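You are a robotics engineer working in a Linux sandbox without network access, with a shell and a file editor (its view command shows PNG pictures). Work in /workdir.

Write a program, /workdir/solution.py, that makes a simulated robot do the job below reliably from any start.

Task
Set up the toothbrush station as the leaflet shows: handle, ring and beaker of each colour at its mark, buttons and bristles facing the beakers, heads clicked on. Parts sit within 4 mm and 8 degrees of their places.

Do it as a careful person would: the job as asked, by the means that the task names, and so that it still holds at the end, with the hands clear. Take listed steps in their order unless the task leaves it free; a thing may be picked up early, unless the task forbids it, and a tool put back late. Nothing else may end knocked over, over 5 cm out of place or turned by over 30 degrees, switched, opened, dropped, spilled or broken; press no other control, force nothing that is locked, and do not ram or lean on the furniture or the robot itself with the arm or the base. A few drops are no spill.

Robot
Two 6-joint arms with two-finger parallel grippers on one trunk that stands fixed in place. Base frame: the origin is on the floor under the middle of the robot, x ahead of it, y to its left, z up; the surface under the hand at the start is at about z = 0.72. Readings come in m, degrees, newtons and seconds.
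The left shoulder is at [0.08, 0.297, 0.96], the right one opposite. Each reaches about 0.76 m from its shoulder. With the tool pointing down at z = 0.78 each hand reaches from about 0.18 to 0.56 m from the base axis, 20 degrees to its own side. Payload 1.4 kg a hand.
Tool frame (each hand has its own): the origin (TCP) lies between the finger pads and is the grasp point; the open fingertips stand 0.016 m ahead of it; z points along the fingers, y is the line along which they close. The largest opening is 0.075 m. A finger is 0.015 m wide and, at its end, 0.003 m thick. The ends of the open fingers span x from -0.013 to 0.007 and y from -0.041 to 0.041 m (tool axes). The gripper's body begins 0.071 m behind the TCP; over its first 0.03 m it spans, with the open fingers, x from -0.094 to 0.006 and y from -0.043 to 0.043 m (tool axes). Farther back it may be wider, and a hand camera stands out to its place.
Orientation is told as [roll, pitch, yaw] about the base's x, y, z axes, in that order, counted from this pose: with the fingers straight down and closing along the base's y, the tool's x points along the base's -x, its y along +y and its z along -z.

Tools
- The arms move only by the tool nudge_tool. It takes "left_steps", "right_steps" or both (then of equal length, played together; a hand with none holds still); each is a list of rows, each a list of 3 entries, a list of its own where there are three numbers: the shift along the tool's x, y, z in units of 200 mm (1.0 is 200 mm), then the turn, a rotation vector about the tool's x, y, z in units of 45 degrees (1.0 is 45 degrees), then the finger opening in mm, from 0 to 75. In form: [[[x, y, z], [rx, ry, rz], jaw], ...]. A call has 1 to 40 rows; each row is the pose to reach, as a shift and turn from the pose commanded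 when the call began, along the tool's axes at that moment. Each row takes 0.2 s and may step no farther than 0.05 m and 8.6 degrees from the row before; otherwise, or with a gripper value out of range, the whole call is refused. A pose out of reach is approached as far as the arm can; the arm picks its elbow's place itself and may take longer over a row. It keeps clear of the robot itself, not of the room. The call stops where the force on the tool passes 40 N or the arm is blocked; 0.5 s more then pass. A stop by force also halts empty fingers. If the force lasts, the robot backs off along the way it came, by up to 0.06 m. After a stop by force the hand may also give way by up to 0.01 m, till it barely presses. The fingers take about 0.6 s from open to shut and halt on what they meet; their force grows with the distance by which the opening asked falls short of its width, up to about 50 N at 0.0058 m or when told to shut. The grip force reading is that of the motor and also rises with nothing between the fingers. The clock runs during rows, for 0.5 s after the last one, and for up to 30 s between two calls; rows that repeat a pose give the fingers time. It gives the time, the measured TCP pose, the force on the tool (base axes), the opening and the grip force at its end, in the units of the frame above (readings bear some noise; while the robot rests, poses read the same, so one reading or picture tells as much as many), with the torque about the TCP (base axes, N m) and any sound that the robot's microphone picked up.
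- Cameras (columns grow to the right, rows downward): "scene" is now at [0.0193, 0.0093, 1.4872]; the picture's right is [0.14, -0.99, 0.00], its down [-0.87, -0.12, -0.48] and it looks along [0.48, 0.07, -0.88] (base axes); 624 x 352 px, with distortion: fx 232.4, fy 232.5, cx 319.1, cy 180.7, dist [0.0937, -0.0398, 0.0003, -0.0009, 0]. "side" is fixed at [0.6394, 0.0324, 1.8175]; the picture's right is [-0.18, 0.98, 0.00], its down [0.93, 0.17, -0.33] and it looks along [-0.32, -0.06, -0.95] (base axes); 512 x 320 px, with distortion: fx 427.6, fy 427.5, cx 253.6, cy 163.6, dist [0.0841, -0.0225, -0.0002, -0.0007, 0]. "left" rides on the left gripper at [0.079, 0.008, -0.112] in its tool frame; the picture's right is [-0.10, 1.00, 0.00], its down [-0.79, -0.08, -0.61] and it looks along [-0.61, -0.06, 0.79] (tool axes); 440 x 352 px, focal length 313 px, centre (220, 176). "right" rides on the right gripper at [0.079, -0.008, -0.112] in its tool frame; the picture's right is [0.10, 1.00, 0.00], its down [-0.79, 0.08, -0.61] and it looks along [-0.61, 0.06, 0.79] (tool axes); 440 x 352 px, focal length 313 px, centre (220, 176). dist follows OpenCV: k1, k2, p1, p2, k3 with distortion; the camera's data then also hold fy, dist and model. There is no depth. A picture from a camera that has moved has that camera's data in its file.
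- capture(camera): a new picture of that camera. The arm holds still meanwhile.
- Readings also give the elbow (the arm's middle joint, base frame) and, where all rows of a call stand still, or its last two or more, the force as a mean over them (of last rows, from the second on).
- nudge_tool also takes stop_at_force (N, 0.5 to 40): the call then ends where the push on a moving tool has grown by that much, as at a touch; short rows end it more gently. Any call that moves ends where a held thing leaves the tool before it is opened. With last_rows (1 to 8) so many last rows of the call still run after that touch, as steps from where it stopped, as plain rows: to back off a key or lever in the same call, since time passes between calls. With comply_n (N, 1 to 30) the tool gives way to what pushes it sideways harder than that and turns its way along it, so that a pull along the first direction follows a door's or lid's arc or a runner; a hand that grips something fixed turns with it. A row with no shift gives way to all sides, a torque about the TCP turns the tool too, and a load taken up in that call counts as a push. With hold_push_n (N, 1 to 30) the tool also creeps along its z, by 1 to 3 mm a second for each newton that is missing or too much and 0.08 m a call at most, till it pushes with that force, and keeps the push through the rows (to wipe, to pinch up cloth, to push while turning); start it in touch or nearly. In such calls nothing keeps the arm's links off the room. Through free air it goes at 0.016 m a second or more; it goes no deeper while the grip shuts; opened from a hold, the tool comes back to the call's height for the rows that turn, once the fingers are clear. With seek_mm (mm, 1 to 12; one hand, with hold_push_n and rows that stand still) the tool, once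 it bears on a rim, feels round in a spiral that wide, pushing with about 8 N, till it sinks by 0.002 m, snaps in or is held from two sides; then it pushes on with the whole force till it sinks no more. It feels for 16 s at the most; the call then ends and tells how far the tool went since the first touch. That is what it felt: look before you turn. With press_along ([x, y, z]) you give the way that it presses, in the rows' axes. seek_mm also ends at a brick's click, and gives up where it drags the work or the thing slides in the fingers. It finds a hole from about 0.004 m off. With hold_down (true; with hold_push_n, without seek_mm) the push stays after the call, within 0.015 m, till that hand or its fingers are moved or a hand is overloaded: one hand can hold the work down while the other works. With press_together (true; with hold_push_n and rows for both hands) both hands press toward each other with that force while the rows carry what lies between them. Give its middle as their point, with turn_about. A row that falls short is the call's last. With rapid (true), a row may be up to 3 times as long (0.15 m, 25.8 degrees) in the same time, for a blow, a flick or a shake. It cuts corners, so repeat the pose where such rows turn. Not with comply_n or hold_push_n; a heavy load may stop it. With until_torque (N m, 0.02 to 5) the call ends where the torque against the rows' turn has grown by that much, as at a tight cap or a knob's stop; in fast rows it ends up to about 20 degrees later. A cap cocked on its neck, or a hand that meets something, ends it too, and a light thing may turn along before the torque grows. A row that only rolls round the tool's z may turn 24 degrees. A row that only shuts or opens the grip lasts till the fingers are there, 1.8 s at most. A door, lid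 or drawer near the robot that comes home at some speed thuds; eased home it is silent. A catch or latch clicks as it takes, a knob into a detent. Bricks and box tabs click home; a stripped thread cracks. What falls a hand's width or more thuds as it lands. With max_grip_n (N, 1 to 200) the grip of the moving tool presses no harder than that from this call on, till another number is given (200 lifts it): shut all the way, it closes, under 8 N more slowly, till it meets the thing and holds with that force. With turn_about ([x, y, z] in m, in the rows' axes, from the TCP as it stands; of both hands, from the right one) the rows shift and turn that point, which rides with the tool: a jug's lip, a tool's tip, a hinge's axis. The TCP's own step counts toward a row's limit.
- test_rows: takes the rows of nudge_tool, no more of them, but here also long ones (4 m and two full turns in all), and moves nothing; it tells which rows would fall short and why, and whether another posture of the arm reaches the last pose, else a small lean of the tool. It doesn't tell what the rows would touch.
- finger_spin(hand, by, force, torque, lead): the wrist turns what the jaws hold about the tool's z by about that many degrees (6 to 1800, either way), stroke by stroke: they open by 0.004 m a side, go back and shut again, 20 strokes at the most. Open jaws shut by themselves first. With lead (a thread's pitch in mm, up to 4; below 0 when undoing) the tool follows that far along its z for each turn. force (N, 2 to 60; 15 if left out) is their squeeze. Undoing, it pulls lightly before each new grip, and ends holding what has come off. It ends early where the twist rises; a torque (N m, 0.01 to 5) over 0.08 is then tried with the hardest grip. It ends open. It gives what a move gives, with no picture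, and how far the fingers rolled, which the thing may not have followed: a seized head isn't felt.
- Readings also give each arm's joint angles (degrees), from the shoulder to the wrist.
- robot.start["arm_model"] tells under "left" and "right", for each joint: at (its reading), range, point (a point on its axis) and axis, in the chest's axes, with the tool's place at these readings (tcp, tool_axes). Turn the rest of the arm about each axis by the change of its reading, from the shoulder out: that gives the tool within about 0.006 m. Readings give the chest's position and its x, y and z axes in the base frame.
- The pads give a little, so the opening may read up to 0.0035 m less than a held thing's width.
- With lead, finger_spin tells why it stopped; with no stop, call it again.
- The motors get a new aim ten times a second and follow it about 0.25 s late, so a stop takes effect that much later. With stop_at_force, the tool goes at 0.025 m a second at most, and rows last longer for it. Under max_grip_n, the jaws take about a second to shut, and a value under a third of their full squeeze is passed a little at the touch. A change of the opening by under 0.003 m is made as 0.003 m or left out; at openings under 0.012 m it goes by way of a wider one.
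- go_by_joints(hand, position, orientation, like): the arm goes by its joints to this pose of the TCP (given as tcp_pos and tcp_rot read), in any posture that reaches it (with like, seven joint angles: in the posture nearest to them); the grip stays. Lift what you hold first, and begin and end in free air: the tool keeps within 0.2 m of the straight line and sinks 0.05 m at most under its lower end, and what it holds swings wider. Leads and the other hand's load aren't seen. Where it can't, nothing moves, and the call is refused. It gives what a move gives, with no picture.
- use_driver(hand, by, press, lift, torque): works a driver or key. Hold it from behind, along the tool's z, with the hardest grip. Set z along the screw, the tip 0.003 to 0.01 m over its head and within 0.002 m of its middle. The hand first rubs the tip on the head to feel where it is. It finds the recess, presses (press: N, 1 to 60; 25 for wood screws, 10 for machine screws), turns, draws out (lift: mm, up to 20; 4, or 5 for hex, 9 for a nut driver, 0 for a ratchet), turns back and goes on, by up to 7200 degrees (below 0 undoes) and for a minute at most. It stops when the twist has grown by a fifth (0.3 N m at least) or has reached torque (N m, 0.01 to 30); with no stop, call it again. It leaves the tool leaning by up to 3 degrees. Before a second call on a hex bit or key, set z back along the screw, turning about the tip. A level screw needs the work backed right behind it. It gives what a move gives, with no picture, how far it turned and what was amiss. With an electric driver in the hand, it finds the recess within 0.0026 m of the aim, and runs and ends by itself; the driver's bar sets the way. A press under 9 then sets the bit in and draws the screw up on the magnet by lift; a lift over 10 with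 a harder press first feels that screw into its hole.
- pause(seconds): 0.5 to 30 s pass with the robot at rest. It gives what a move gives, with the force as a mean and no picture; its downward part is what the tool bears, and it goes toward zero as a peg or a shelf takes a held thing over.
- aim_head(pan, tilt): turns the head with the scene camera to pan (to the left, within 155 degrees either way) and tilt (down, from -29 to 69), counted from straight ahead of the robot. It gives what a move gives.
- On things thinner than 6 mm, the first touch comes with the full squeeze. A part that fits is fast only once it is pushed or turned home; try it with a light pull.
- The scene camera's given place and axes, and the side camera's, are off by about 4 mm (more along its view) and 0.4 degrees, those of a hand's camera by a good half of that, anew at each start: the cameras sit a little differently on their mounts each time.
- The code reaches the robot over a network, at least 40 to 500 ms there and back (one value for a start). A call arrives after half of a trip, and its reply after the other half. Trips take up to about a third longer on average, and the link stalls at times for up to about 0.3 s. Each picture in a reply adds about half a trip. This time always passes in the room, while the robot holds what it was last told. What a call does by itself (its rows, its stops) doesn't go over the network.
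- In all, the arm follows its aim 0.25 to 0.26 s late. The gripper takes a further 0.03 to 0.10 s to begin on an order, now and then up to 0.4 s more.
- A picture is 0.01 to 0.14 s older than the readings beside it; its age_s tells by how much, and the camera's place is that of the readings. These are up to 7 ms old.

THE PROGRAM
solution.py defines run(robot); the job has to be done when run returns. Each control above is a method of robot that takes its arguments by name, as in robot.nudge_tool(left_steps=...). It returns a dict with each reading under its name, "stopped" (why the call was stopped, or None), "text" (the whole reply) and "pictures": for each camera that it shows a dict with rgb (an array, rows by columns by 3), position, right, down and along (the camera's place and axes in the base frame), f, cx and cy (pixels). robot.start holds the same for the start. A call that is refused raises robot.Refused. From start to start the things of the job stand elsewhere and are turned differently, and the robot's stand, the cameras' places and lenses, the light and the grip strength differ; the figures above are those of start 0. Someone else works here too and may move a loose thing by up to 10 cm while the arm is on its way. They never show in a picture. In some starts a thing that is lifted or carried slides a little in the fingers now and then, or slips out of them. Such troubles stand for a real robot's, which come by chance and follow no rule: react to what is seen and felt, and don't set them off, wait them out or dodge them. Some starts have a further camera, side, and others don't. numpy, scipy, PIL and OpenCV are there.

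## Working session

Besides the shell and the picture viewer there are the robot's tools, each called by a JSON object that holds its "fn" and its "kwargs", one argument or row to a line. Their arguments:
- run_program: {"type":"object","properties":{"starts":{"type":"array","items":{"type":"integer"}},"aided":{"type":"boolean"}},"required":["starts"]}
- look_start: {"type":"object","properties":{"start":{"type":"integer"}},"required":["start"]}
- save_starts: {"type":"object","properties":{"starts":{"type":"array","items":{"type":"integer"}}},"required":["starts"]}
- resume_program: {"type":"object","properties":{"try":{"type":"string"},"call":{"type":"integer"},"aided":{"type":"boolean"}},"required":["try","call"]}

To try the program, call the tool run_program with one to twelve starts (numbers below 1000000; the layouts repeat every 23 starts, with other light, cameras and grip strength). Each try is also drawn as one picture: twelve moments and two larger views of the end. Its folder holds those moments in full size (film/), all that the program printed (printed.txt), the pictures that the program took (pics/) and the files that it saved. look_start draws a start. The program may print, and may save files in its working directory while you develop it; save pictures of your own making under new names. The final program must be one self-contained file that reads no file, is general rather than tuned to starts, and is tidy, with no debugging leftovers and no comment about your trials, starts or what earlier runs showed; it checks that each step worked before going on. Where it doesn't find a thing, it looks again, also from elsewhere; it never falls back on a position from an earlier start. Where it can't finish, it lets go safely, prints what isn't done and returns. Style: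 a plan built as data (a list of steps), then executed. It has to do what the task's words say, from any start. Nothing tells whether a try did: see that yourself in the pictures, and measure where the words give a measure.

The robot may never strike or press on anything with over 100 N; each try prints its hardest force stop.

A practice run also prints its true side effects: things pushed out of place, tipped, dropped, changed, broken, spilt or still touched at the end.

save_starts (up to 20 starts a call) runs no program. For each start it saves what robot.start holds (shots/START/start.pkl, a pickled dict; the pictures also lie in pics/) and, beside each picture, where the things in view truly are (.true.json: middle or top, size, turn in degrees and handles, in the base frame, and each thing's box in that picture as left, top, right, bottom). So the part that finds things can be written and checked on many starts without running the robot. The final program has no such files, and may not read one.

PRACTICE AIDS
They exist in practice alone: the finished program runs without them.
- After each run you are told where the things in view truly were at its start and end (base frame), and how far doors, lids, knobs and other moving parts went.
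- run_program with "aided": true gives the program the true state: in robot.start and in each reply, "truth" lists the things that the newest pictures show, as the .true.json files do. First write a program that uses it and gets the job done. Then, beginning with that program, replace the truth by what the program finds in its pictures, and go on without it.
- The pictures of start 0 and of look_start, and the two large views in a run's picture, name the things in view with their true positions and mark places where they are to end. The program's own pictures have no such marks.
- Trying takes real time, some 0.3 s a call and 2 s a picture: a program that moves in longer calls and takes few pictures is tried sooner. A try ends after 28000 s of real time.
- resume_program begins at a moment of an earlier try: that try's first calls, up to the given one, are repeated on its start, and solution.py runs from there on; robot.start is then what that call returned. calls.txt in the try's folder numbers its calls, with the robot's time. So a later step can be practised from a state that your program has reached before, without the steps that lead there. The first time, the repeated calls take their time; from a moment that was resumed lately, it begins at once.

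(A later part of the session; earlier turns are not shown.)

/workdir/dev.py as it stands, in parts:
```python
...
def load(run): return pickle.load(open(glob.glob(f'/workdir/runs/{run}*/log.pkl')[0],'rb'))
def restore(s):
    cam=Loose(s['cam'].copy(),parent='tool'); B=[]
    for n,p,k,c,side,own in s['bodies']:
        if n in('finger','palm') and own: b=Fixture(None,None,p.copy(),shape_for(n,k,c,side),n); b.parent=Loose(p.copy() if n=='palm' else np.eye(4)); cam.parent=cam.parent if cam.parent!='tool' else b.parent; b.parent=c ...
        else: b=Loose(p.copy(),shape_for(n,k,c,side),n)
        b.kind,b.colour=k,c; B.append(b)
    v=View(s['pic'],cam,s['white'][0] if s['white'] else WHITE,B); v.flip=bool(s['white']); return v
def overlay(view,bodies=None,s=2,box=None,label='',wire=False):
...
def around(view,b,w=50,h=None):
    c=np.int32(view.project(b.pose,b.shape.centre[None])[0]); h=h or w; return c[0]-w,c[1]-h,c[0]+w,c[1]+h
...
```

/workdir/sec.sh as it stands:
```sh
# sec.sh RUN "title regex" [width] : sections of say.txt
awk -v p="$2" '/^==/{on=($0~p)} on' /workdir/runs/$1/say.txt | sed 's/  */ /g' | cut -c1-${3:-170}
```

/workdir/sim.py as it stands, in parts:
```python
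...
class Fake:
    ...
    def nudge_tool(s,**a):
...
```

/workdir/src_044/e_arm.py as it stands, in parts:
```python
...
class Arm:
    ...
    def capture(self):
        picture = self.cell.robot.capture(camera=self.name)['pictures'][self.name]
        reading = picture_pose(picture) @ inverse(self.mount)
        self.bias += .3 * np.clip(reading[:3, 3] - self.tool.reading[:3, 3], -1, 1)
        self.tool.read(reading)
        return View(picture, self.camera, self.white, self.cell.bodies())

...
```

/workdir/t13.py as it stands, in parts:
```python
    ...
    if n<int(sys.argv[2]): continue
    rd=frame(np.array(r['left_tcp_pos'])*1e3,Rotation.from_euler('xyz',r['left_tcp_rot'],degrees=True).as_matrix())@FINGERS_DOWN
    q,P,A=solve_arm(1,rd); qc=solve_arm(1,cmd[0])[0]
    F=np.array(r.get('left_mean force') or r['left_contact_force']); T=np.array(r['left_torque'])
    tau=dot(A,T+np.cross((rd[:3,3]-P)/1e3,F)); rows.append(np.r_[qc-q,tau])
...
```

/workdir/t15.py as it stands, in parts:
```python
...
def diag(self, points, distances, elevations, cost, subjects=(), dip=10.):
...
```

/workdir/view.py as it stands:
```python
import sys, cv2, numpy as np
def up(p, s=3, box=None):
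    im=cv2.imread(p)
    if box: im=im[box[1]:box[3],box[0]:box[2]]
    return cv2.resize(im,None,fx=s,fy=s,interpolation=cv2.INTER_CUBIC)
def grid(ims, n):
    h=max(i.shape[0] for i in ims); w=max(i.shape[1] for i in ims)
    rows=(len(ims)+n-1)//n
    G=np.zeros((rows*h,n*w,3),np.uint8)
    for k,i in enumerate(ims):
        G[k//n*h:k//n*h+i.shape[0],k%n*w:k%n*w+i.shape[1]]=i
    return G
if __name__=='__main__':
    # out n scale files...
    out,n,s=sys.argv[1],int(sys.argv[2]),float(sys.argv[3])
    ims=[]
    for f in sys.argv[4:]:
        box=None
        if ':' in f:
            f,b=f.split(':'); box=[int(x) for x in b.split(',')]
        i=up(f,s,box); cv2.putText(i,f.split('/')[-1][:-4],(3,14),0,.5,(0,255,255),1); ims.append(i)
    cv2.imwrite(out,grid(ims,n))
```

```bash
cd /workdir; sh sec.sh 044_start463 "head" 150 | grep -E "==|miss|above|peck|touch|down|press|SOUND|left \[|felt"; for d in runs/044*; do awk '/^==/{t=$0} t~/head/&&/^ +(left|down|press)/{printf "%s ", $0} t~/head/&&/^ +left/{print ""}' $d/say.txt; done | sed 's/  */ /g; s/\[ /[/g' | awk '{print}' | tr -d '[]' | awk '{printf "d%s p%s l%s | ", $4,$13,$(NF-4)} NR%4==0{print ""}'
```

```text
== set in the blue head 0 790s
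 felt 1.7 lag 5.7
 miss [0.4 0.5 0.5] width 13.3 13.4
 above [-0.1 -0.1 21.2] rot [-0.1 -0. 0.1]
 peck [0. 0.] -> [-0.1 0.1 12.8] [-0.5 0. 0.1]
 down [ 1.8 5.2 11.3] [-0.2 0.2 2.1]
 #377 SOUND ['heard: snap']
 press 16 [-0.5 -0.1 -1.5] [ 1. -0.7 1.2]
 left [-0. 0.1 -0.7] rot [0.2 0.1 0.4]
== set in the pink head 0 872s
 felt 1.5 lag 5.5
 miss [ 0.4 -0.2 0.2] width 13.1 13.4
 above [-0.4 -0.2 20.5] rot [-0.1 -0.1 -0.1]
 peck [0. 0.] -> [-0.1 0.1 12.7] [-1. 0.3 0.1]
 down [ 2.4 3.9 11. ] [-2.8 2.6 0.1]
 #406 SOUND ['heard: snap']
 press 16 [-0.3 -0. -1.5] [ 1.1 -0.8 0.3]
 left [-0.1 -0.3 -1.5] rot [-0.7 0.2 0.6]
== set in the green head 0 942s
 felt 1.6 lag 5.5
 miss [ 0.8 -0.3 0.7] width 13.3 13.4
 above [-0.2 -0.5 21.2] rot [-0. 0. -0.]
 peck [0. 0.] -> [ 0.1 0.2 13.6] [ 0.3 -0.4 -0.8]
 down [ 2.7 3.8 11.8] [ 1.4 -1.9 3. ]
 #438 SOUND ['heard: snap']
 press 16 [ 0.6 -0.7 -1.6] [-4.5 3.1 -0.7]
 left [-0.7 -0.5 -1.5] rot [-0.3 0.2 0.7]
== set in the yellow head 0 1023s
 felt 2.1 lag 6.0
 miss [ 0.5 -0.5 0.8] width 13.1 13.4
 above [ 0. 0.4 24.7] rot [ 0.5 -0.2 -0.1]
 peck [0. 0.] -> [ 0.4 1.2 12. ] [ 1.9 -1.2 0.8]
 down [ 3.2 3.8 11.4] [-1.4 1.9 1.1]
 press 16 [-0.2 0.5 -1.9] [ 1.5 -1.6 2.1]
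 press 21 [-0.2 -0.4 -1.9] [-0.1 -0.2 0.1]
 press 26 [-0.3 0.1 -1.9] [ 0.8 -0.4 0.8]
 left [-0.3 -0.1 -2.6] rot [ 0.8 -0.6 0.1]
d11.8 p1. l-1.3 | d11.2 p-0.5 l-1.4 | d11.2 p0.9 l-1.3 | d10.9 p0.4 l-1.5 | 
d11.3 p1. l-0.7 | d11. p1.1 l-1.5 | d11.8 p-4.5 l-1.5 | d11.4 p1.5 l-2.6 | 
d11. p0.8 l-1.3 | d11.4 p-0.8 l-1.2 | d11.3 p-0.6 l-1.4 | d11.2 p0.4 l-1. | 
d11.5 p-1.8 l-1.2 | d10.9 p1.3 l-1.6 | d11.7 p-0.1 l-1.4 | d10.4 p-1.6 l-1.3 | 
d11.3 p0.9 l-2.1 | d11.7 p-0.1 l-1.4 | d11.5 p-2.4 l-0.9 | d11.7 p-2.2 l-5.2 | 
d11.2 p1.6 l-1.2 | d10.9 p-1.3 l-1.5 | d11.1 p0.2 l-1.3 | d11.1 p-0.2 l-1.3 | 
d10.8 p-0.2 l-0.5 | d10.4 p0. l-1.2 | d10.8 p-0.6 l-1. | d10.9 p-1. l-1.5 | 
d11.2 p1.6 l-1.2 | d11.2 p-0.7 l-1.4 | d11.1 p0.2 l-1.2 | d10.9 p0.5 l-0.9 | 
d12.1 p-0.1 l-0.4 | d11.6 p1.4 l-1.3 | d12.4 p-0.9 l0.2 | d11.4 p0.1 l-1.5 | 
d11.1 p0.2 l-0.4 | d11.1 p-1.1 l-1.4 | d10.9 p0.9 l-1.3 | d10.4 p0.7 l-1.6 | 
d11.2 p-0.1 l-1.2 | d11.1 p0.3 l-1.9 | d11.1 p1. l-1. | d11.1 p2.7 l-1.4 | 
d10.7 p-1. l-1.5 | d10.8 p-0.2 l-0.7 | d10.3 p-2. l-1.3 | 
```

```bash
cd /workdir; for r in 463 467; do sh sec.sh 044_start$r "yellow head" 400 | grep -B3 "left \[" | sed 's/base.*yellow handle/.../' | cut -c1-200; done; rm -f v/a.png; k=$(sh sec.sh 044_start463 "yellow head" 30 | grep -oE " v[0-9]+" | tail -1 | tr -d ' v'); j=$(sh sec.sh 044_start467 "yellow head" 30 | grep -oE " v[0-9]+" | tail -1 | tr -d ' v'); python3 - <<EOF
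from dev import *
ims=[]
for run,ks in (('044_start463',($k,165,190)),('044_start467',($j,165,185))):
    L=load(run)
    for k in ks:
        v=restore(L['views'][k]); b=[b for b in v.bodies if b.name=='yellow head'][0]
        ims.append(cv2.resize(overlay(v,bodies=[],s=3,box=around(v,b,90,70),label=run[4:]+' v%d'%k),(540,420)))
cv2.imwrite('v/a.png',tiles(ims,3))
EOF
```

```text
 press 21 [-0.2 -0.4 -1.9] [-0.1 -0.2 0.1]
 press 26 [-0.3 0.1 -1.9] [ 0.8 -0.4 0.8]
 #474 v146 R: ... n64 1.00 x1 d0.3; finger n51 0.84 x0 d0.3; yellow head n55 0.84 x6 d2.4
 left [-0.3 -0.1 -2.6] rot [ 0.8 -0.6 0.1]
 #475 SOUND ['heard: snap']
 press 16 [-1.1 -1.1 -1.4] [-2.2 2.7 -1.4]
 #478 v147 R: ... n59 0.90 x1 d0.5; finger n51 0.90 x2 d1.1; yellow head n55 0.91 x4 d1.7
 left [-1.4 0.1 -5.2] rot [-1.5 0.6 -0.4]
```

View /workdir/v/a.png

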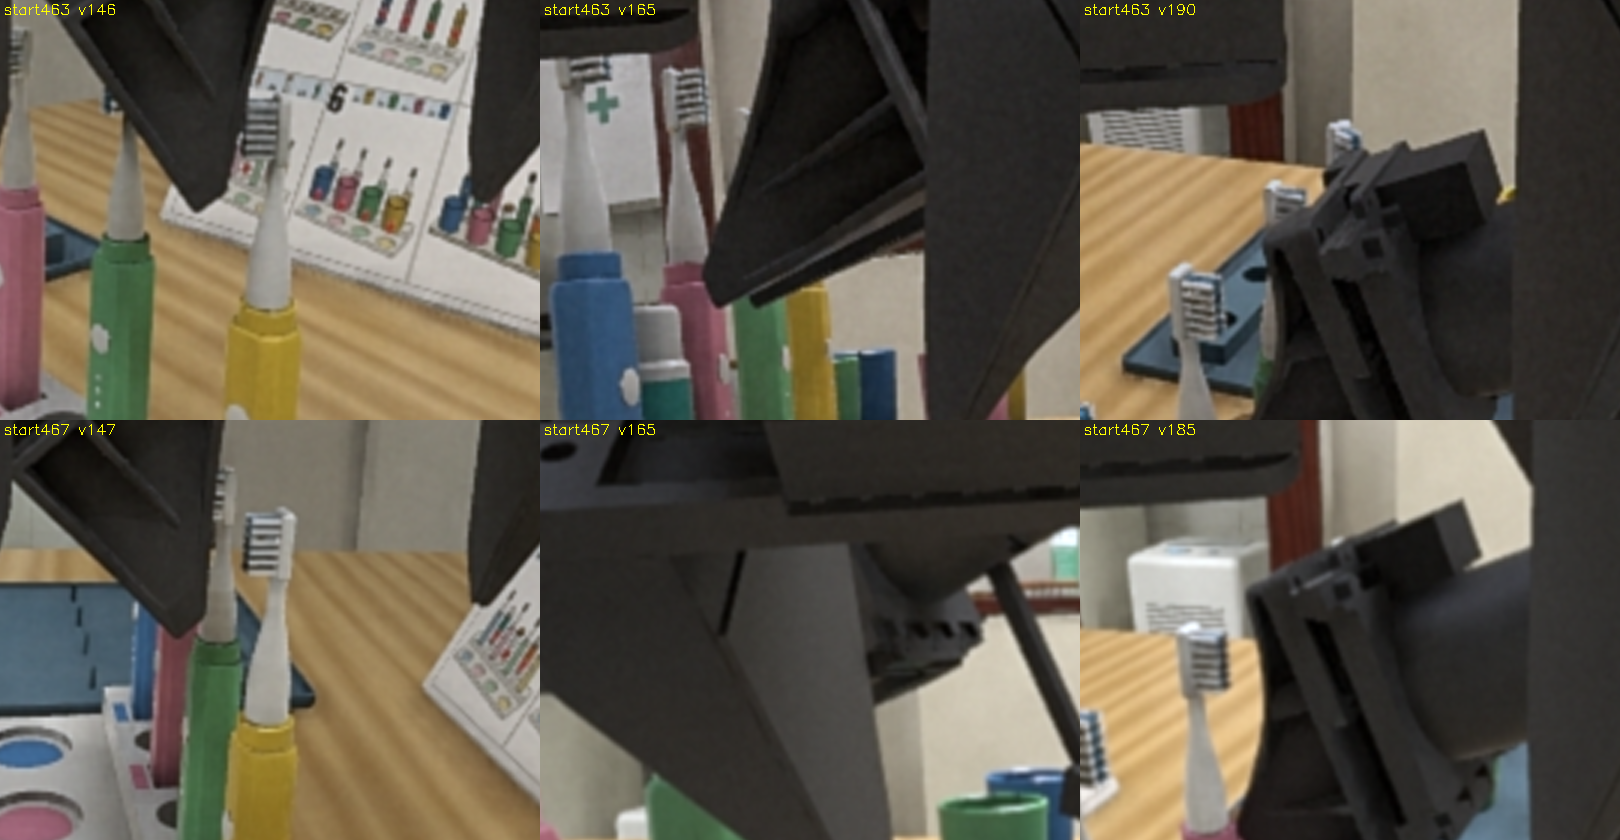

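```bash
cd /workdir; for d in runs/0[2-4]*; do [ -f $d/say.txt ] && awk -v d=$d '/^==/{t=$0;s=0;p=""} t~/head/&&/SOUND/{s=1} t~/head/&&/^ +press/{p=p $0} t~/head/&&/^ +left/{n++; if(!s)print d,t,p,$0} END{print "N",n+0}' $d/say.txt; done | sed 's/  */ /g' | awk '/^N/{n+=$2;next}{print} END{print n}' | cut -c1-260; python3 - <<'EOF'
from dev import *
L=load('044_start463')
for n,k,a,rep,c in L['calls']:
    if 465<=n<=473 or n==438: print(n,k,a,np.array(rep['left_tcp_pos'])*1000,rep['left_tcp_rot'],rep['left_width'],rep['left_contact_force'],rep['time_s'],'|',rep['text'][:60].replace('\n',' / '),'...',rep['text'][-60:].replace('\n',' / '))
EOF
```

```text
runs/023_start24 == set in the yellow head 0 1152s press 16 [ 2. 3.4 10. ] [ 2.2 -3.7 2.3] press 21 [ 2.1 3.3 10. ] [ 0.8 -0.7 2.5] press 26 [2.3 2.9 9.7] [-1.8 3.2 1.7] left [ 0. 1.5 11.6] rot [ 0.1 -1.3 -0.7]
runs/023_start35 == set in the yellow head 0 885s press 16 [2. 3.2 0.9] [ 0.7 -0.2 0.9] press 21 [ 1.1 3. -2.4] [ 0.2 -0.3 -1.2] press 26 [ 1.2 2.8 -2.5] [ 0.7 -0.6 -1.2] left [-1.1 -0.9 -5.1] rot [-1.4 1.2 -0.3]
runs/023_start37 == set in the pink head 2 790s press 16 [ 0.8 2.7 11.2] [ 1.1 -0.4 2.5] press 21 [ 0.8 2.7 11.2] [-0.1 -1. 3.3] press 26 [ 0.8 2.8 11.2] [ 0.5 -0.8 2.4] left [ 2. 3.2 13.6] rot [-0.2 1.5 0.6]
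runs/027_start13 == set in the blue head 0 875s press 16 [-1.7 -0.1 0.3] [-1.2 1.3 0.8] press 21 [-1.4 0.1 0.5] [ 2.4 -1.2 0.7] press 26 [-1.6 0.1 0.2] [0. 0.3 1.6] left [-2.2 -1.8 -2.8] rot [-1.4 0.4 -0. ]
runs/028_start134 == set in the blue head 6 1691s press 16 [-0.6 4.4 12.8] [-2.9 0.9 1.8] press 21 [-0.7 4.5 12.7] [-1.2 -0.4 2.7] press 26 [ 2.5 5. 12.3] [-7.6 0.8 -0.9] left [ 0.4 -5.5 4.9] rot [-12. 7.8 0.1]
runs/028_start134 == set in the pink head 3 1757s press 16 [ 0.9 -0.6 -1. ] [-2. 0.8 0.2] press 21 [ 0.8 -0.1 -1.1] [-0.6 0.2 1.4] press 26 [ 0.9 -0.4 -1.2] [-0.2 0.9 0.3] left [-0.1 -0.7 -0.5] rot [-1. -0.3 -0.4]
runs/037_start307 == set in the blue head 0 746s press 16 [ 0.7 2.4 -0.5] [-0.5 0.1 -1. ] press 21 [ 1.3 2. -0.5] [-0.9 0.5 -0.3] press 26 [ 1. 2. -0.5] [ 0.5 -0.3 -0.3] left [ 0.7 -0.1 -0.4] rot [-1.1 -0.1 -0.3]
runs/037_start307 == set in the yellow head 0 1094s press 16 [-0.7 -0.3 -2. ] [ 1.8 -0.3 1.2] press 21 [-0.9 -0.2 -2.2] [-1. 0.6 -0.2] press 26 [-1. -1.3 -2.2] [-1.3 1.4 0.5] left [-0.6 -0.2 -0.9] rot [ 0.2 -0.5 -0.2]
runs/037_start310 == set in the green head 0 1008s press 16 [-1.3 -0.7 -1.6] [-0.1 0.6 0.1] press 21 [-1.2 -1.3 -1.6] [0. 0.2 1.7] press 26 [-1.2 -1. -1.6] [-0.2 -1. 0.6] left [-1.5 -1.2 -1.8] rot [ 0.1 -0.1 -0.1]
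runs/037_start320 == set in the pink head 0 975s press 16 [-1.6 -0.7 -1.3] [-1.4 1.8 0.7] press 21 [-1.8 -0.1 -1.4] [ 0.6 -0.2 1.3] press 26 [-1.2 -0.4 -1.4] [-1.4 0.4 0.5] left [-1.1 0.2 -1.6] rot [0.3 0.5 0.1]
runs/042_start400 == set in the yellow head 0 1054s press 16 [-0.3 -0.6 -0.8] [ 0.6 0.8 -0.2] press 21 [-1. -0.8 -0.7] [ 0. -0.9 0.5] press 26 [-0.4 -0.9 -1.1] [-1.4 0.7 0. ] left [-0.2 -0.2 -0.9] rot [ 1.1 -1. -0.3]
runs/043_start447 == set in the green head 0 973s press 16 [-0.7 -0.1 -1.5] [ 2.3 -1.3 1. ] press 21 [-1.2 -0.4 -1.7] [-2.3 0.6 -0.5] press 26 [-1.6 -0.7 -1.8] [-2.2 -0.2 -1.4] left [-0.3 0.4 -1.4] rot [ 0.3 -0.4 -0.5]
runs/044_start463 == set in the yellow head 0 1023s press 16 [-0.2 0.5 -1.9] [ 1.5 -1.6 2.1] press 21 [-0.2 -0.4 -1.9] [-0.1 -0.2 0.1] press 26 [-0.3 0.1 -1.9] [ 0.8 -0.4 0.8] left [-0.3 -0.1 -2.6] rot [ 0.8 -0.6 0.1]
289
438 nudge_tool {} [485.8  16.5 869.3] [1.6, -33.0, 6.0] 0.0133 [-4.5, 3.1, -0.7] 1019.0 | time_s: 1019.0 / left_tcp_pos: [0.4858, 0.0165, 0.8693] / left_t ... 0], [0.0, 0.0, 1.0]] / head pan, tilt: [0.0, 60.1] / heard: snap
465 nudge_tool {} [488.9 -53.5 897.1] [-0.2, -34.6, -33.7] 0.0131 [-0.6, 0.4, -0.7] 1084.5 | time_s: 1084.5 / left_tcp_pos: [0.4889, -0.0535, 0.8971] / left_ ... 0.0, 1.0, 0.0], [0.0, 0.0, 1.0]] / head pan, tilt: [0.0, 60.1]
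467 nudge_tool {} [489.5 -53.9 884.5] [-0.4, -34.7, -33.5] 0.0131 [1.9, -1.2, 0.8] 1088.7 | time_s: 1088.7 / left_tcp_pos: [0.4895, -0.0539, 0.8845] / left_ ... 0.0, 1.0, 0.0], [0.0, 0.0, 1.0]] / head pan, tilt: [0.0, 60.1]
468 nudge_tool {} [491.9 -56.5 883.7] [-0.7, -35.6, -33.1] 0.0131 [-1.4, 1.9, 1.1] 1091.6 | time_s: 1091.6 / left_tcp_pos: [0.4919, -0.0565, 0.8837] / left_ ... 0.0, 1.0, 0.0], [0.0, 0.0, 1.0]] / head pan, tilt: [0.0, 60.1]
469 nudge_tool {} [488.8 -53.5 870.8] [-0.5, -34.1, -33.2] 0.0131 [1.5, -1.6, 2.1] 1099.8 | time_s: 1099.8 / left_tcp_pos: [0.4888, -0.0535, 0.8708] / left_ ... 0.0, 1.0, 0.0], [0.0, 0.0, 1.0]] / head pan, tilt: [0.0, 60.1]
470 nudge_tool {} [487.9 -53.5 870.8] [-0.4, -34.0, -33.3] 0.0131 [-0.1, -0.2, 0.1] 1108.0 | time_s: 1108.0 / left_tcp_pos: [0.4879, -0.0535, 0.8708] / left_ ... 0.0, 1.0, 0.0], [0.0, 0.0, 1.0]] / head pan, tilt: [0.0, 60.1]
471 nudge_tool {} [488.4 -53.4 870.8] [-0.5, -34.1, -33.3] 0.0131 [0.8, -0.4, 0.8] 1116.2 | time_s: 1116.2 / left_tcp_pos: [0.4884, -0.0534, 0.8708] / left_ ... 0.0, 1.0, 0.0], [0.0, 0.0, 1.0]] / head pan, tilt: [0.0, 60.1]
472 nudge_tool {} [486.6 -52.1 868.8] [-0.2, -33.7, -33.4] 0.0202 [0.6, 0.0, 0.6] 1117.3 | time_s: 1117.3 / left_tcp_pos: [0.4866, -0.0521, 0.8688] / left_ ... 0.0, 1.0, 0.0], [0.0, 0.0, 1.0]] / head pan, tilt: [0.0, 60.1]
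473 nudge_tool {} [465.8 -39.1 901.9] [-0.4, -33.5, -33.5] 0.0202 [1.0, -1.8, -1.3] 1120.2 | time_s: 1120.2 / left_tcp_pos: [0.4658, -0.0391, 0.9019] / left_ ... 0.0, 1.0, 0.0], [0.0, 0.0, 1.0]] / head pan, tilt: [0.0, 60.1]
```

```bash
cd /workdir; cat > solution.py <<'EOF'
import numpy as np
from scipy.spatial.transform import Rotation
def run(robot):
    rep = robot.start
    def show(tag, rep):
        print(tag, rep['left_tcp_pos'], rep['left_width'], rep['left_contact_force'], [l for l in rep['text'].split('\n') if 'heard' in l], rep.get('stopped'))
        r = robot.capture(camera='right')
        T = r['truth']; T = T if isinstance(T, (list, tuple)) else T['things']
        for t in T:
            if ('yellow' in t['name'] and 'beaker' not in t['name']) or 'head' in t['name']: print('    ', t['name'], t['centre'], t['yaw'], [k for k in t if k not in ('name', 'centre', 'yaw', 'size', 'foot_top_z')])
    def go(dz, jaw=0):
        nonlocal rep
        R = Rotation.from_euler('xyz', rep['left_tcp_rot'], degrees=True).as_matrix() @ np.diag([-1, 1, -1])
        rows = [[(R.T @ [0, 0, dz * s / 200]).tolist(), [0, 0, 0], jaw] for s in (.2, .4, .6, .8, 1, 1, 1)]
        rep = robot.nudge_tool(left_steps=rows); show(f'go {dz}', rep)
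    show('start', rep)
    go(6); go(6); go(5); go(-17); go(-4)
EOF
```

```text
(no output)
```

{"fn": "resume_program", "kwargs": {
  "try": "044_start463",
  "call": 471,
  "aided": true
}}

```text
start 463: the program ran to its end; ended at 1129 s after 11 calls; force stops 0; side effects: station head blue is still touched; picture: runs/045_start463/film.png
truly, at the start (base frame, m): toothbrush station base middle [0.532, 0.045, 0.737], turned 61.0 degrees; blue brush handle middle [0.62, 0.334, 0.796], turned -90.0 degrees; blue marker ring middle [0.4, 0.42, 0.729], turned 125.0 degrees; pink brush handle middle [0.62, 0.458, 0.796], turned -90.0 degrees; pink marker ring middle [0.483, 0.262, 0.729], turned -115.0 degrees; green brush handle middle [0.62, 0.272, 0.796], turned -90.0 degrees; green marker ring middle [0.491, 0.45, 0.729], turned 93.0 degrees; yellow brush handle middle [0.62, 0.396, 0.796], turned -90.0 degrees; yellow marker ring middle [0.411, 0.328, 0.729], turned -18.0 degrees; blue rinsing beaker middle [0.526, -0.319, 0.764], turned -92.0 degrees; pink rinsing beaker middle [0.434, -0.206, 0.764], turned -92.0 degrees; green rinsing beaker middle [0.529, -0.209, 0.764], turned -92.0 degrees; yellow rinsing beaker middle [0.431, -0.316, 0.764], turned -92.0 degrees; mint toothpaste dispenser middle [0.619, -0.341, 0.779], turned -92.0 degrees; sand timer middle [0.621, -0.267, 0.766], turned -92.0 degrees; orange toothpaste dispenser middle [0.623, -0.192, 0.779], turned -92.0 degrees
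truly, at the end (base frame, m): toothbrush station base middle [0.451, 0.05, 0.737], turned -90.0 degrees; blue brush handle middle [0.491, 0.161, 0.801], turned -90.0 degrees; blue marker ring middle [0.491, 0.16, 0.85], turned 156.0 degrees; pink brush handle middle [0.491, 0.086, 0.801], turned -90.0 degrees; pink marker ring middle [0.491, 0.086, 0.85], turned -140.0 degrees; green brush handle middle [0.491, 0.013, 0.801], turned -91.0 degrees; green marker ring middle [0.491, 0.012, 0.85], turned 85.0 degrees; yellow brush handle middle [0.491, -0.062, 0.802], turned -90.0 degrees; yellow marker ring middle [0.492, -0.063, 0.85], turned -24.0 degrees; blue rinsing beaker middle [0.526, -0.319, 0.764], turned -92.0 degrees; pink rinsing beaker middle [0.434, -0.206, 0.764], turned -92.0 degrees; green rinsing beaker middle [0.529, -0.209, 0.764], turned -92.0 degrees; yellow rinsing beaker middle [0.431, -0.316, 0.764], turned -92.0 degrees; mint toothpaste dispenser middle [0.619, -0.341, 0.779], turned -92.0 degrees; sand timer middle [0.621, -0.267, 0.766], turned -92.0 degrees; orange toothpaste dispenser middle [0.623, -0.192, 0.779], turned -92.0 degrees
start [0.4887, -0.0533, 0.8707] 0.0131 [0.7, -0.1, 1.8] [] None
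     yellow brush handle [0.491, -0.061, 0.801] -90.0 ['tilt']
     yellow marker ring [0.491, -0.062, 0.85] -24.0 ['tilt']
go 6 [0.4877, -0.0528, 0.8713] 0.0131 [-1.2, 1.6, -1.5] [] None
     yellow brush handle [0.49, -0.061, 0.802] -90.0 ['tilt']
     yellow marker ring [0.49, -0.061, 0.85] -24.0 ['tilt']
go 6 [0.4863, -0.0516, 0.8738] 0.0131 [-1.0, 0.8, -1.4] [] None
     yellow brush handle [0.489, -0.06, 0.804] -90.0 ['tilt']
     yellow marker ring [0.489, -0.06, 0.852] -24.0 ['tilt']
go 5 [0.4859, -0.052, 0.8762] 0.0131 [-0.2, 0.1, -1.4] [] None
     yellow brush handle [0.489, -0.06, 0.806] -90.0 ['tilt']
     yellow marker ring [0.488, -0.06, 0.854] -24.0 ['tilt']
go -17 [0.4893, -0.0538, 0.871] 0.0131 [2.3, -2.4, 2.5] [] None
     yellow brush handle [0.491, -0.062, 0.802] -90.0 ['tilt']
     yellow marker ring [0.491, -0.062, 0.85] -24.0 ['tilt']
go -4 [0.4892, -0.0546, 0.8708] 0.0131 [1.9, -1.1, 2.6] [] None
     yellow brush handle [0.491, -0.062, 0.802] -90.0 ['tilt']
     yellow marker ring [0.492, -0.063, 0.85] -24.0 ['tilt']
```

```bash
cd /workdir && ls && wc -l src/*.py && cat mk.sh && cat patch.py && cat exp43.py
```

```text
anakin.py
anastep.py
calls.py
dev.py
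devlib.py
e1.py
e2.py
e3.py
ed.py
exp1.py
exp2.py
exp3.py
exp30.py
exp33.py
exp34.py
exp35.py
exp36.py
exp38.py
exp39.py
exp4.py
exp40.py
exp43.py
exp5.py
exp6.py
exp7.py
fails.py
finger.pkl
fitbase.py
heads.py
joint.py
kin.py
layouts.pkl
lefts.py
mk.sh
o0.txt
o1.txt
patch.py
pecks.py
pics
raw.py
replay.py
rings.py
runs
s.sh
sec.sh
self.pkl
short.pkl
shots
showlog.py
sim.py
solution.py
src
src_021
src_023
src_027b
src_036
src_042
src_044
start0
t1.py
t10.py
t11.py
t12.py
t13.py
t14.py
t15.py
t16.py
t17.py
t18.py
t19.py
t2.py
t20.py
t21.py
t22.py
t23.py
t24.py
t25.py
t26.py
t27.py
t28.py
t29.py
t3.py
t30.py
t31.py
t32.py
t33.py
t34.py
t35.py
t36.py
t37.py
t38.py
t39.py
t4.py
t40.py
t41.py
t42.py
t43.py
t5.py
t50.py
t51.py
t52.py
t53.py
t54.py
t55.py
t56.py
t57.py
t58.py
t59.py
t6.py
t60.py
t61.py
t62.py
t63.py
t64.py
t65.py
t66.py
t67.py
t68.py
t69.py
t7.py
t70.py
t71.py
t72.py
t73.py
t74.py
t75.py
t76.py
t77.py
t78.py
t8.py
t9.py
two.py
v
view.py
   172 src/a_geometry.py
   187 src/b_shapes.py
   162 src/c_belief.py
   328 src/d_vision.py
   318 src/e_arm.py
   319 src/f_cell.py
   559 src/g_work.py
   145 src/h_base.py
   146 src/i_plan.py
  2336 total
cd /workdir; cat src/[a-z]_*.py $1 patch.py > solution.py; python3 -c "import solution"; python3 -m pyflakes solution.py 2>/dev/null | head


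# ======================= development logging
import pickle, copy, time, traceback
np.set_printoptions(precision=1, suppress=True, linewidth=200)
LOG = dict(views=[], calls=[]); TRUTH = {}; T0 = time.time(); NOTE = ['']
def say(*a): print(*a, flush=True)
class Spy:
    def __init__(s, r): s.r, s.start, s.Refused, s.n = r, r.start, r.Refused, 0
    def __getattr__(s, k):
        def f(**a):
            rep = getattr(s.r, k)(**a); s.n += 1
            for t in rep.get('truth', ()) if isinstance(rep.get('truth', ()), (list, tuple)) else rep['truth']['things']: TRUTH[t['name']] = t
            if k == 'capture': LOG['pic'] = rep['pictures'][a['camera']]
            else:
                LOG['calls'].append((s.n, k, {x: v for x, v in a.items() if 'steps' not in x}, {x: v for x, v in rep.items() if x not in ('pictures', 'truth')}, [arm.command.copy() for arm in CELL[0].arms]))
                if rep.get('stopped'): say(f'   #{s.n} STOPPED', rep['stopped'])
                for w in ('thud', 'click', 'crack', 'sound', 'heard'):
                    if w in rep['text'].lower(): say(f'   #{s.n} SOUND', [l for l in rep['text'].split('\n') if w in l.lower()]); break
            return rep
        return f
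CELL = []
def truth_of(part):
    for n, t in TRUTH.items():
        if part.kind in n and (part.colour in n): return frame([t['centre'][0]*1e3, t['centre'][1]*1e3, t['foot_top_z'][0]*1e3]) @ turn(t['yaw']), t
    return None, None
def snapshot(view):
    return dict(n=CELL[0].robot.n, note=NOTE[0], pic=LOG.get('pic'), cam=view.camera.pose.copy(), white=[a.white for a in CELL[0].arms if a.camera is view.camera],
                bodies=[(b.name, b.pose.copy(), getattr(b, 'kind', ''), getattr(b, 'colour', ''), [a.side for a in CELL[0].arms if b is a.palm] + [s for a in CELL[0].arms for f, s in zip(a.fingers, (1, -1)) if f is b], b.parent is view.camera.parent) for b in CELL[0].bodies()])
_init, _look, _observe, _fit, _detect, _overview = Cell.__init__, Cell.look, Cell.observe, Cell.fit, Cell.detect, Cell.overview
def init(self, robot): CELL.append(self); _init(self, Spy(robot))
LINE = []
def fit(self, view, body, extra):
    f = _fit(self, view, body, extra); LOG['fit'] = f; return f
def observe(self, view, body, moved=None):
    before = body.pose.copy(); fits = []
    def fit2(v, b, e): f = _fit(self, v, b, e); fits.append(f); return f
    self.fit = fit2; r = _observe(self, view, body, moved); del self.fit
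    if r is not None:
        s = f"{body.name}{'' if r else ' MISS'} " + '/'.join(f'n{f.count} {f.share:.2f} x{f.surprise:.0f}' for f in fits) + f' d{np.linalg.norm(fits[-1].small[3:]):.1f}'
        LINE.append(s)
    return r
def look(self, arm, *parts):
    flush(); r = _look(self, arm, *parts); LOG['views'].append(snapshot(self.view))
    say(f' #{self.robot.n} v{len(LOG["views"])-1} {arm.name[0].upper()}:', '; '.join(LINE)); LINE.clear(); return r
def flush():
    if LINE: say('    +', '; '.join(LINE)); LINE.clear()
def detect(self, view, part, *a):
    r = _detect(self, view, part, *a); LINE.clear()
    if r:
        t = truth_of(part)[0]; say('    found', part.name, part.pose[:3, 3], round(heading(part.pose)), '' if t is None else f'err {part.pose[:3, 3]-t[:3, 3]}')
        LOG['views'][-1] = snapshot(view)
    return r
def overview(self, *a, **k):
    v = _overview(self, *a, **k); LOG['views'].append(snapshot(v)); t = truth_of(self.base)[0]
    say('overview', self.base.known, self.base.pose[:3, 3], round(heading(self.base.pose)), '' if t is None else f'err {self.base.pose[:3, 3]-t[:3, 3]}'); return v
Cell.__init__, Cell.look, Cell.observe, Cell.detect, Cell.overview = init, look, observe, detect, overview
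_run = run
def run(robot):
    try: _run(robot)
    except Exception: flush(); say(traceback.format_exc()[-1500:])
    finally:
        flush(); LOG.pop('pic', 0); LOG.pop('fit', 0)
        if CELL: LOG['room'] = CELL[0].room
        pickle.dump(LOG, open('log.pkl', 'wb')); say(f'real {time.time()-T0:.0f}s cpu {time.process_time():.0f}s')
QUIET = [False]
_say = say
def say(*a):
    open('say.txt', 'a').write(' '.join(map(str, a)) + '\n')
    if str(a[0]).startswith(('Traceback', 'real')): _say(*a)
_say2 = say
def say(*a):
    if a[0] == '==': NOTE[0] = a[1]
    _say2(*a)


_take_hold = take_hold
INDUCE = {'blue handle': (32, False), 'pink handle': (14, True), 'green handle': (18, False), 'mint dispenser': (9, False),
          'blue beaker': (18, False), 'pink beaker': (15, True), 'sand timer': (5, False)}
def take_hold(cell, arm, part, grasp):
    _take_hold(cell, arm, part, grasp)
    if part.name in INDUCE:
        d, shown = INDUCE.pop(part.name)
        arm.held = None
        arm.set_jaw(grasp.width + 8)
        arm.settle(shift(z=d) @ arm.pose)
        arm.set_jaw(0, max_grip_n=KINDS[part.kind].grip.squeeze)
        arm.held = part
        say('   induced', d, shown, arm.width)
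        if not shown:
            def once(*a, **k):
                del cell.look
                return {}
            cell.look = once
```

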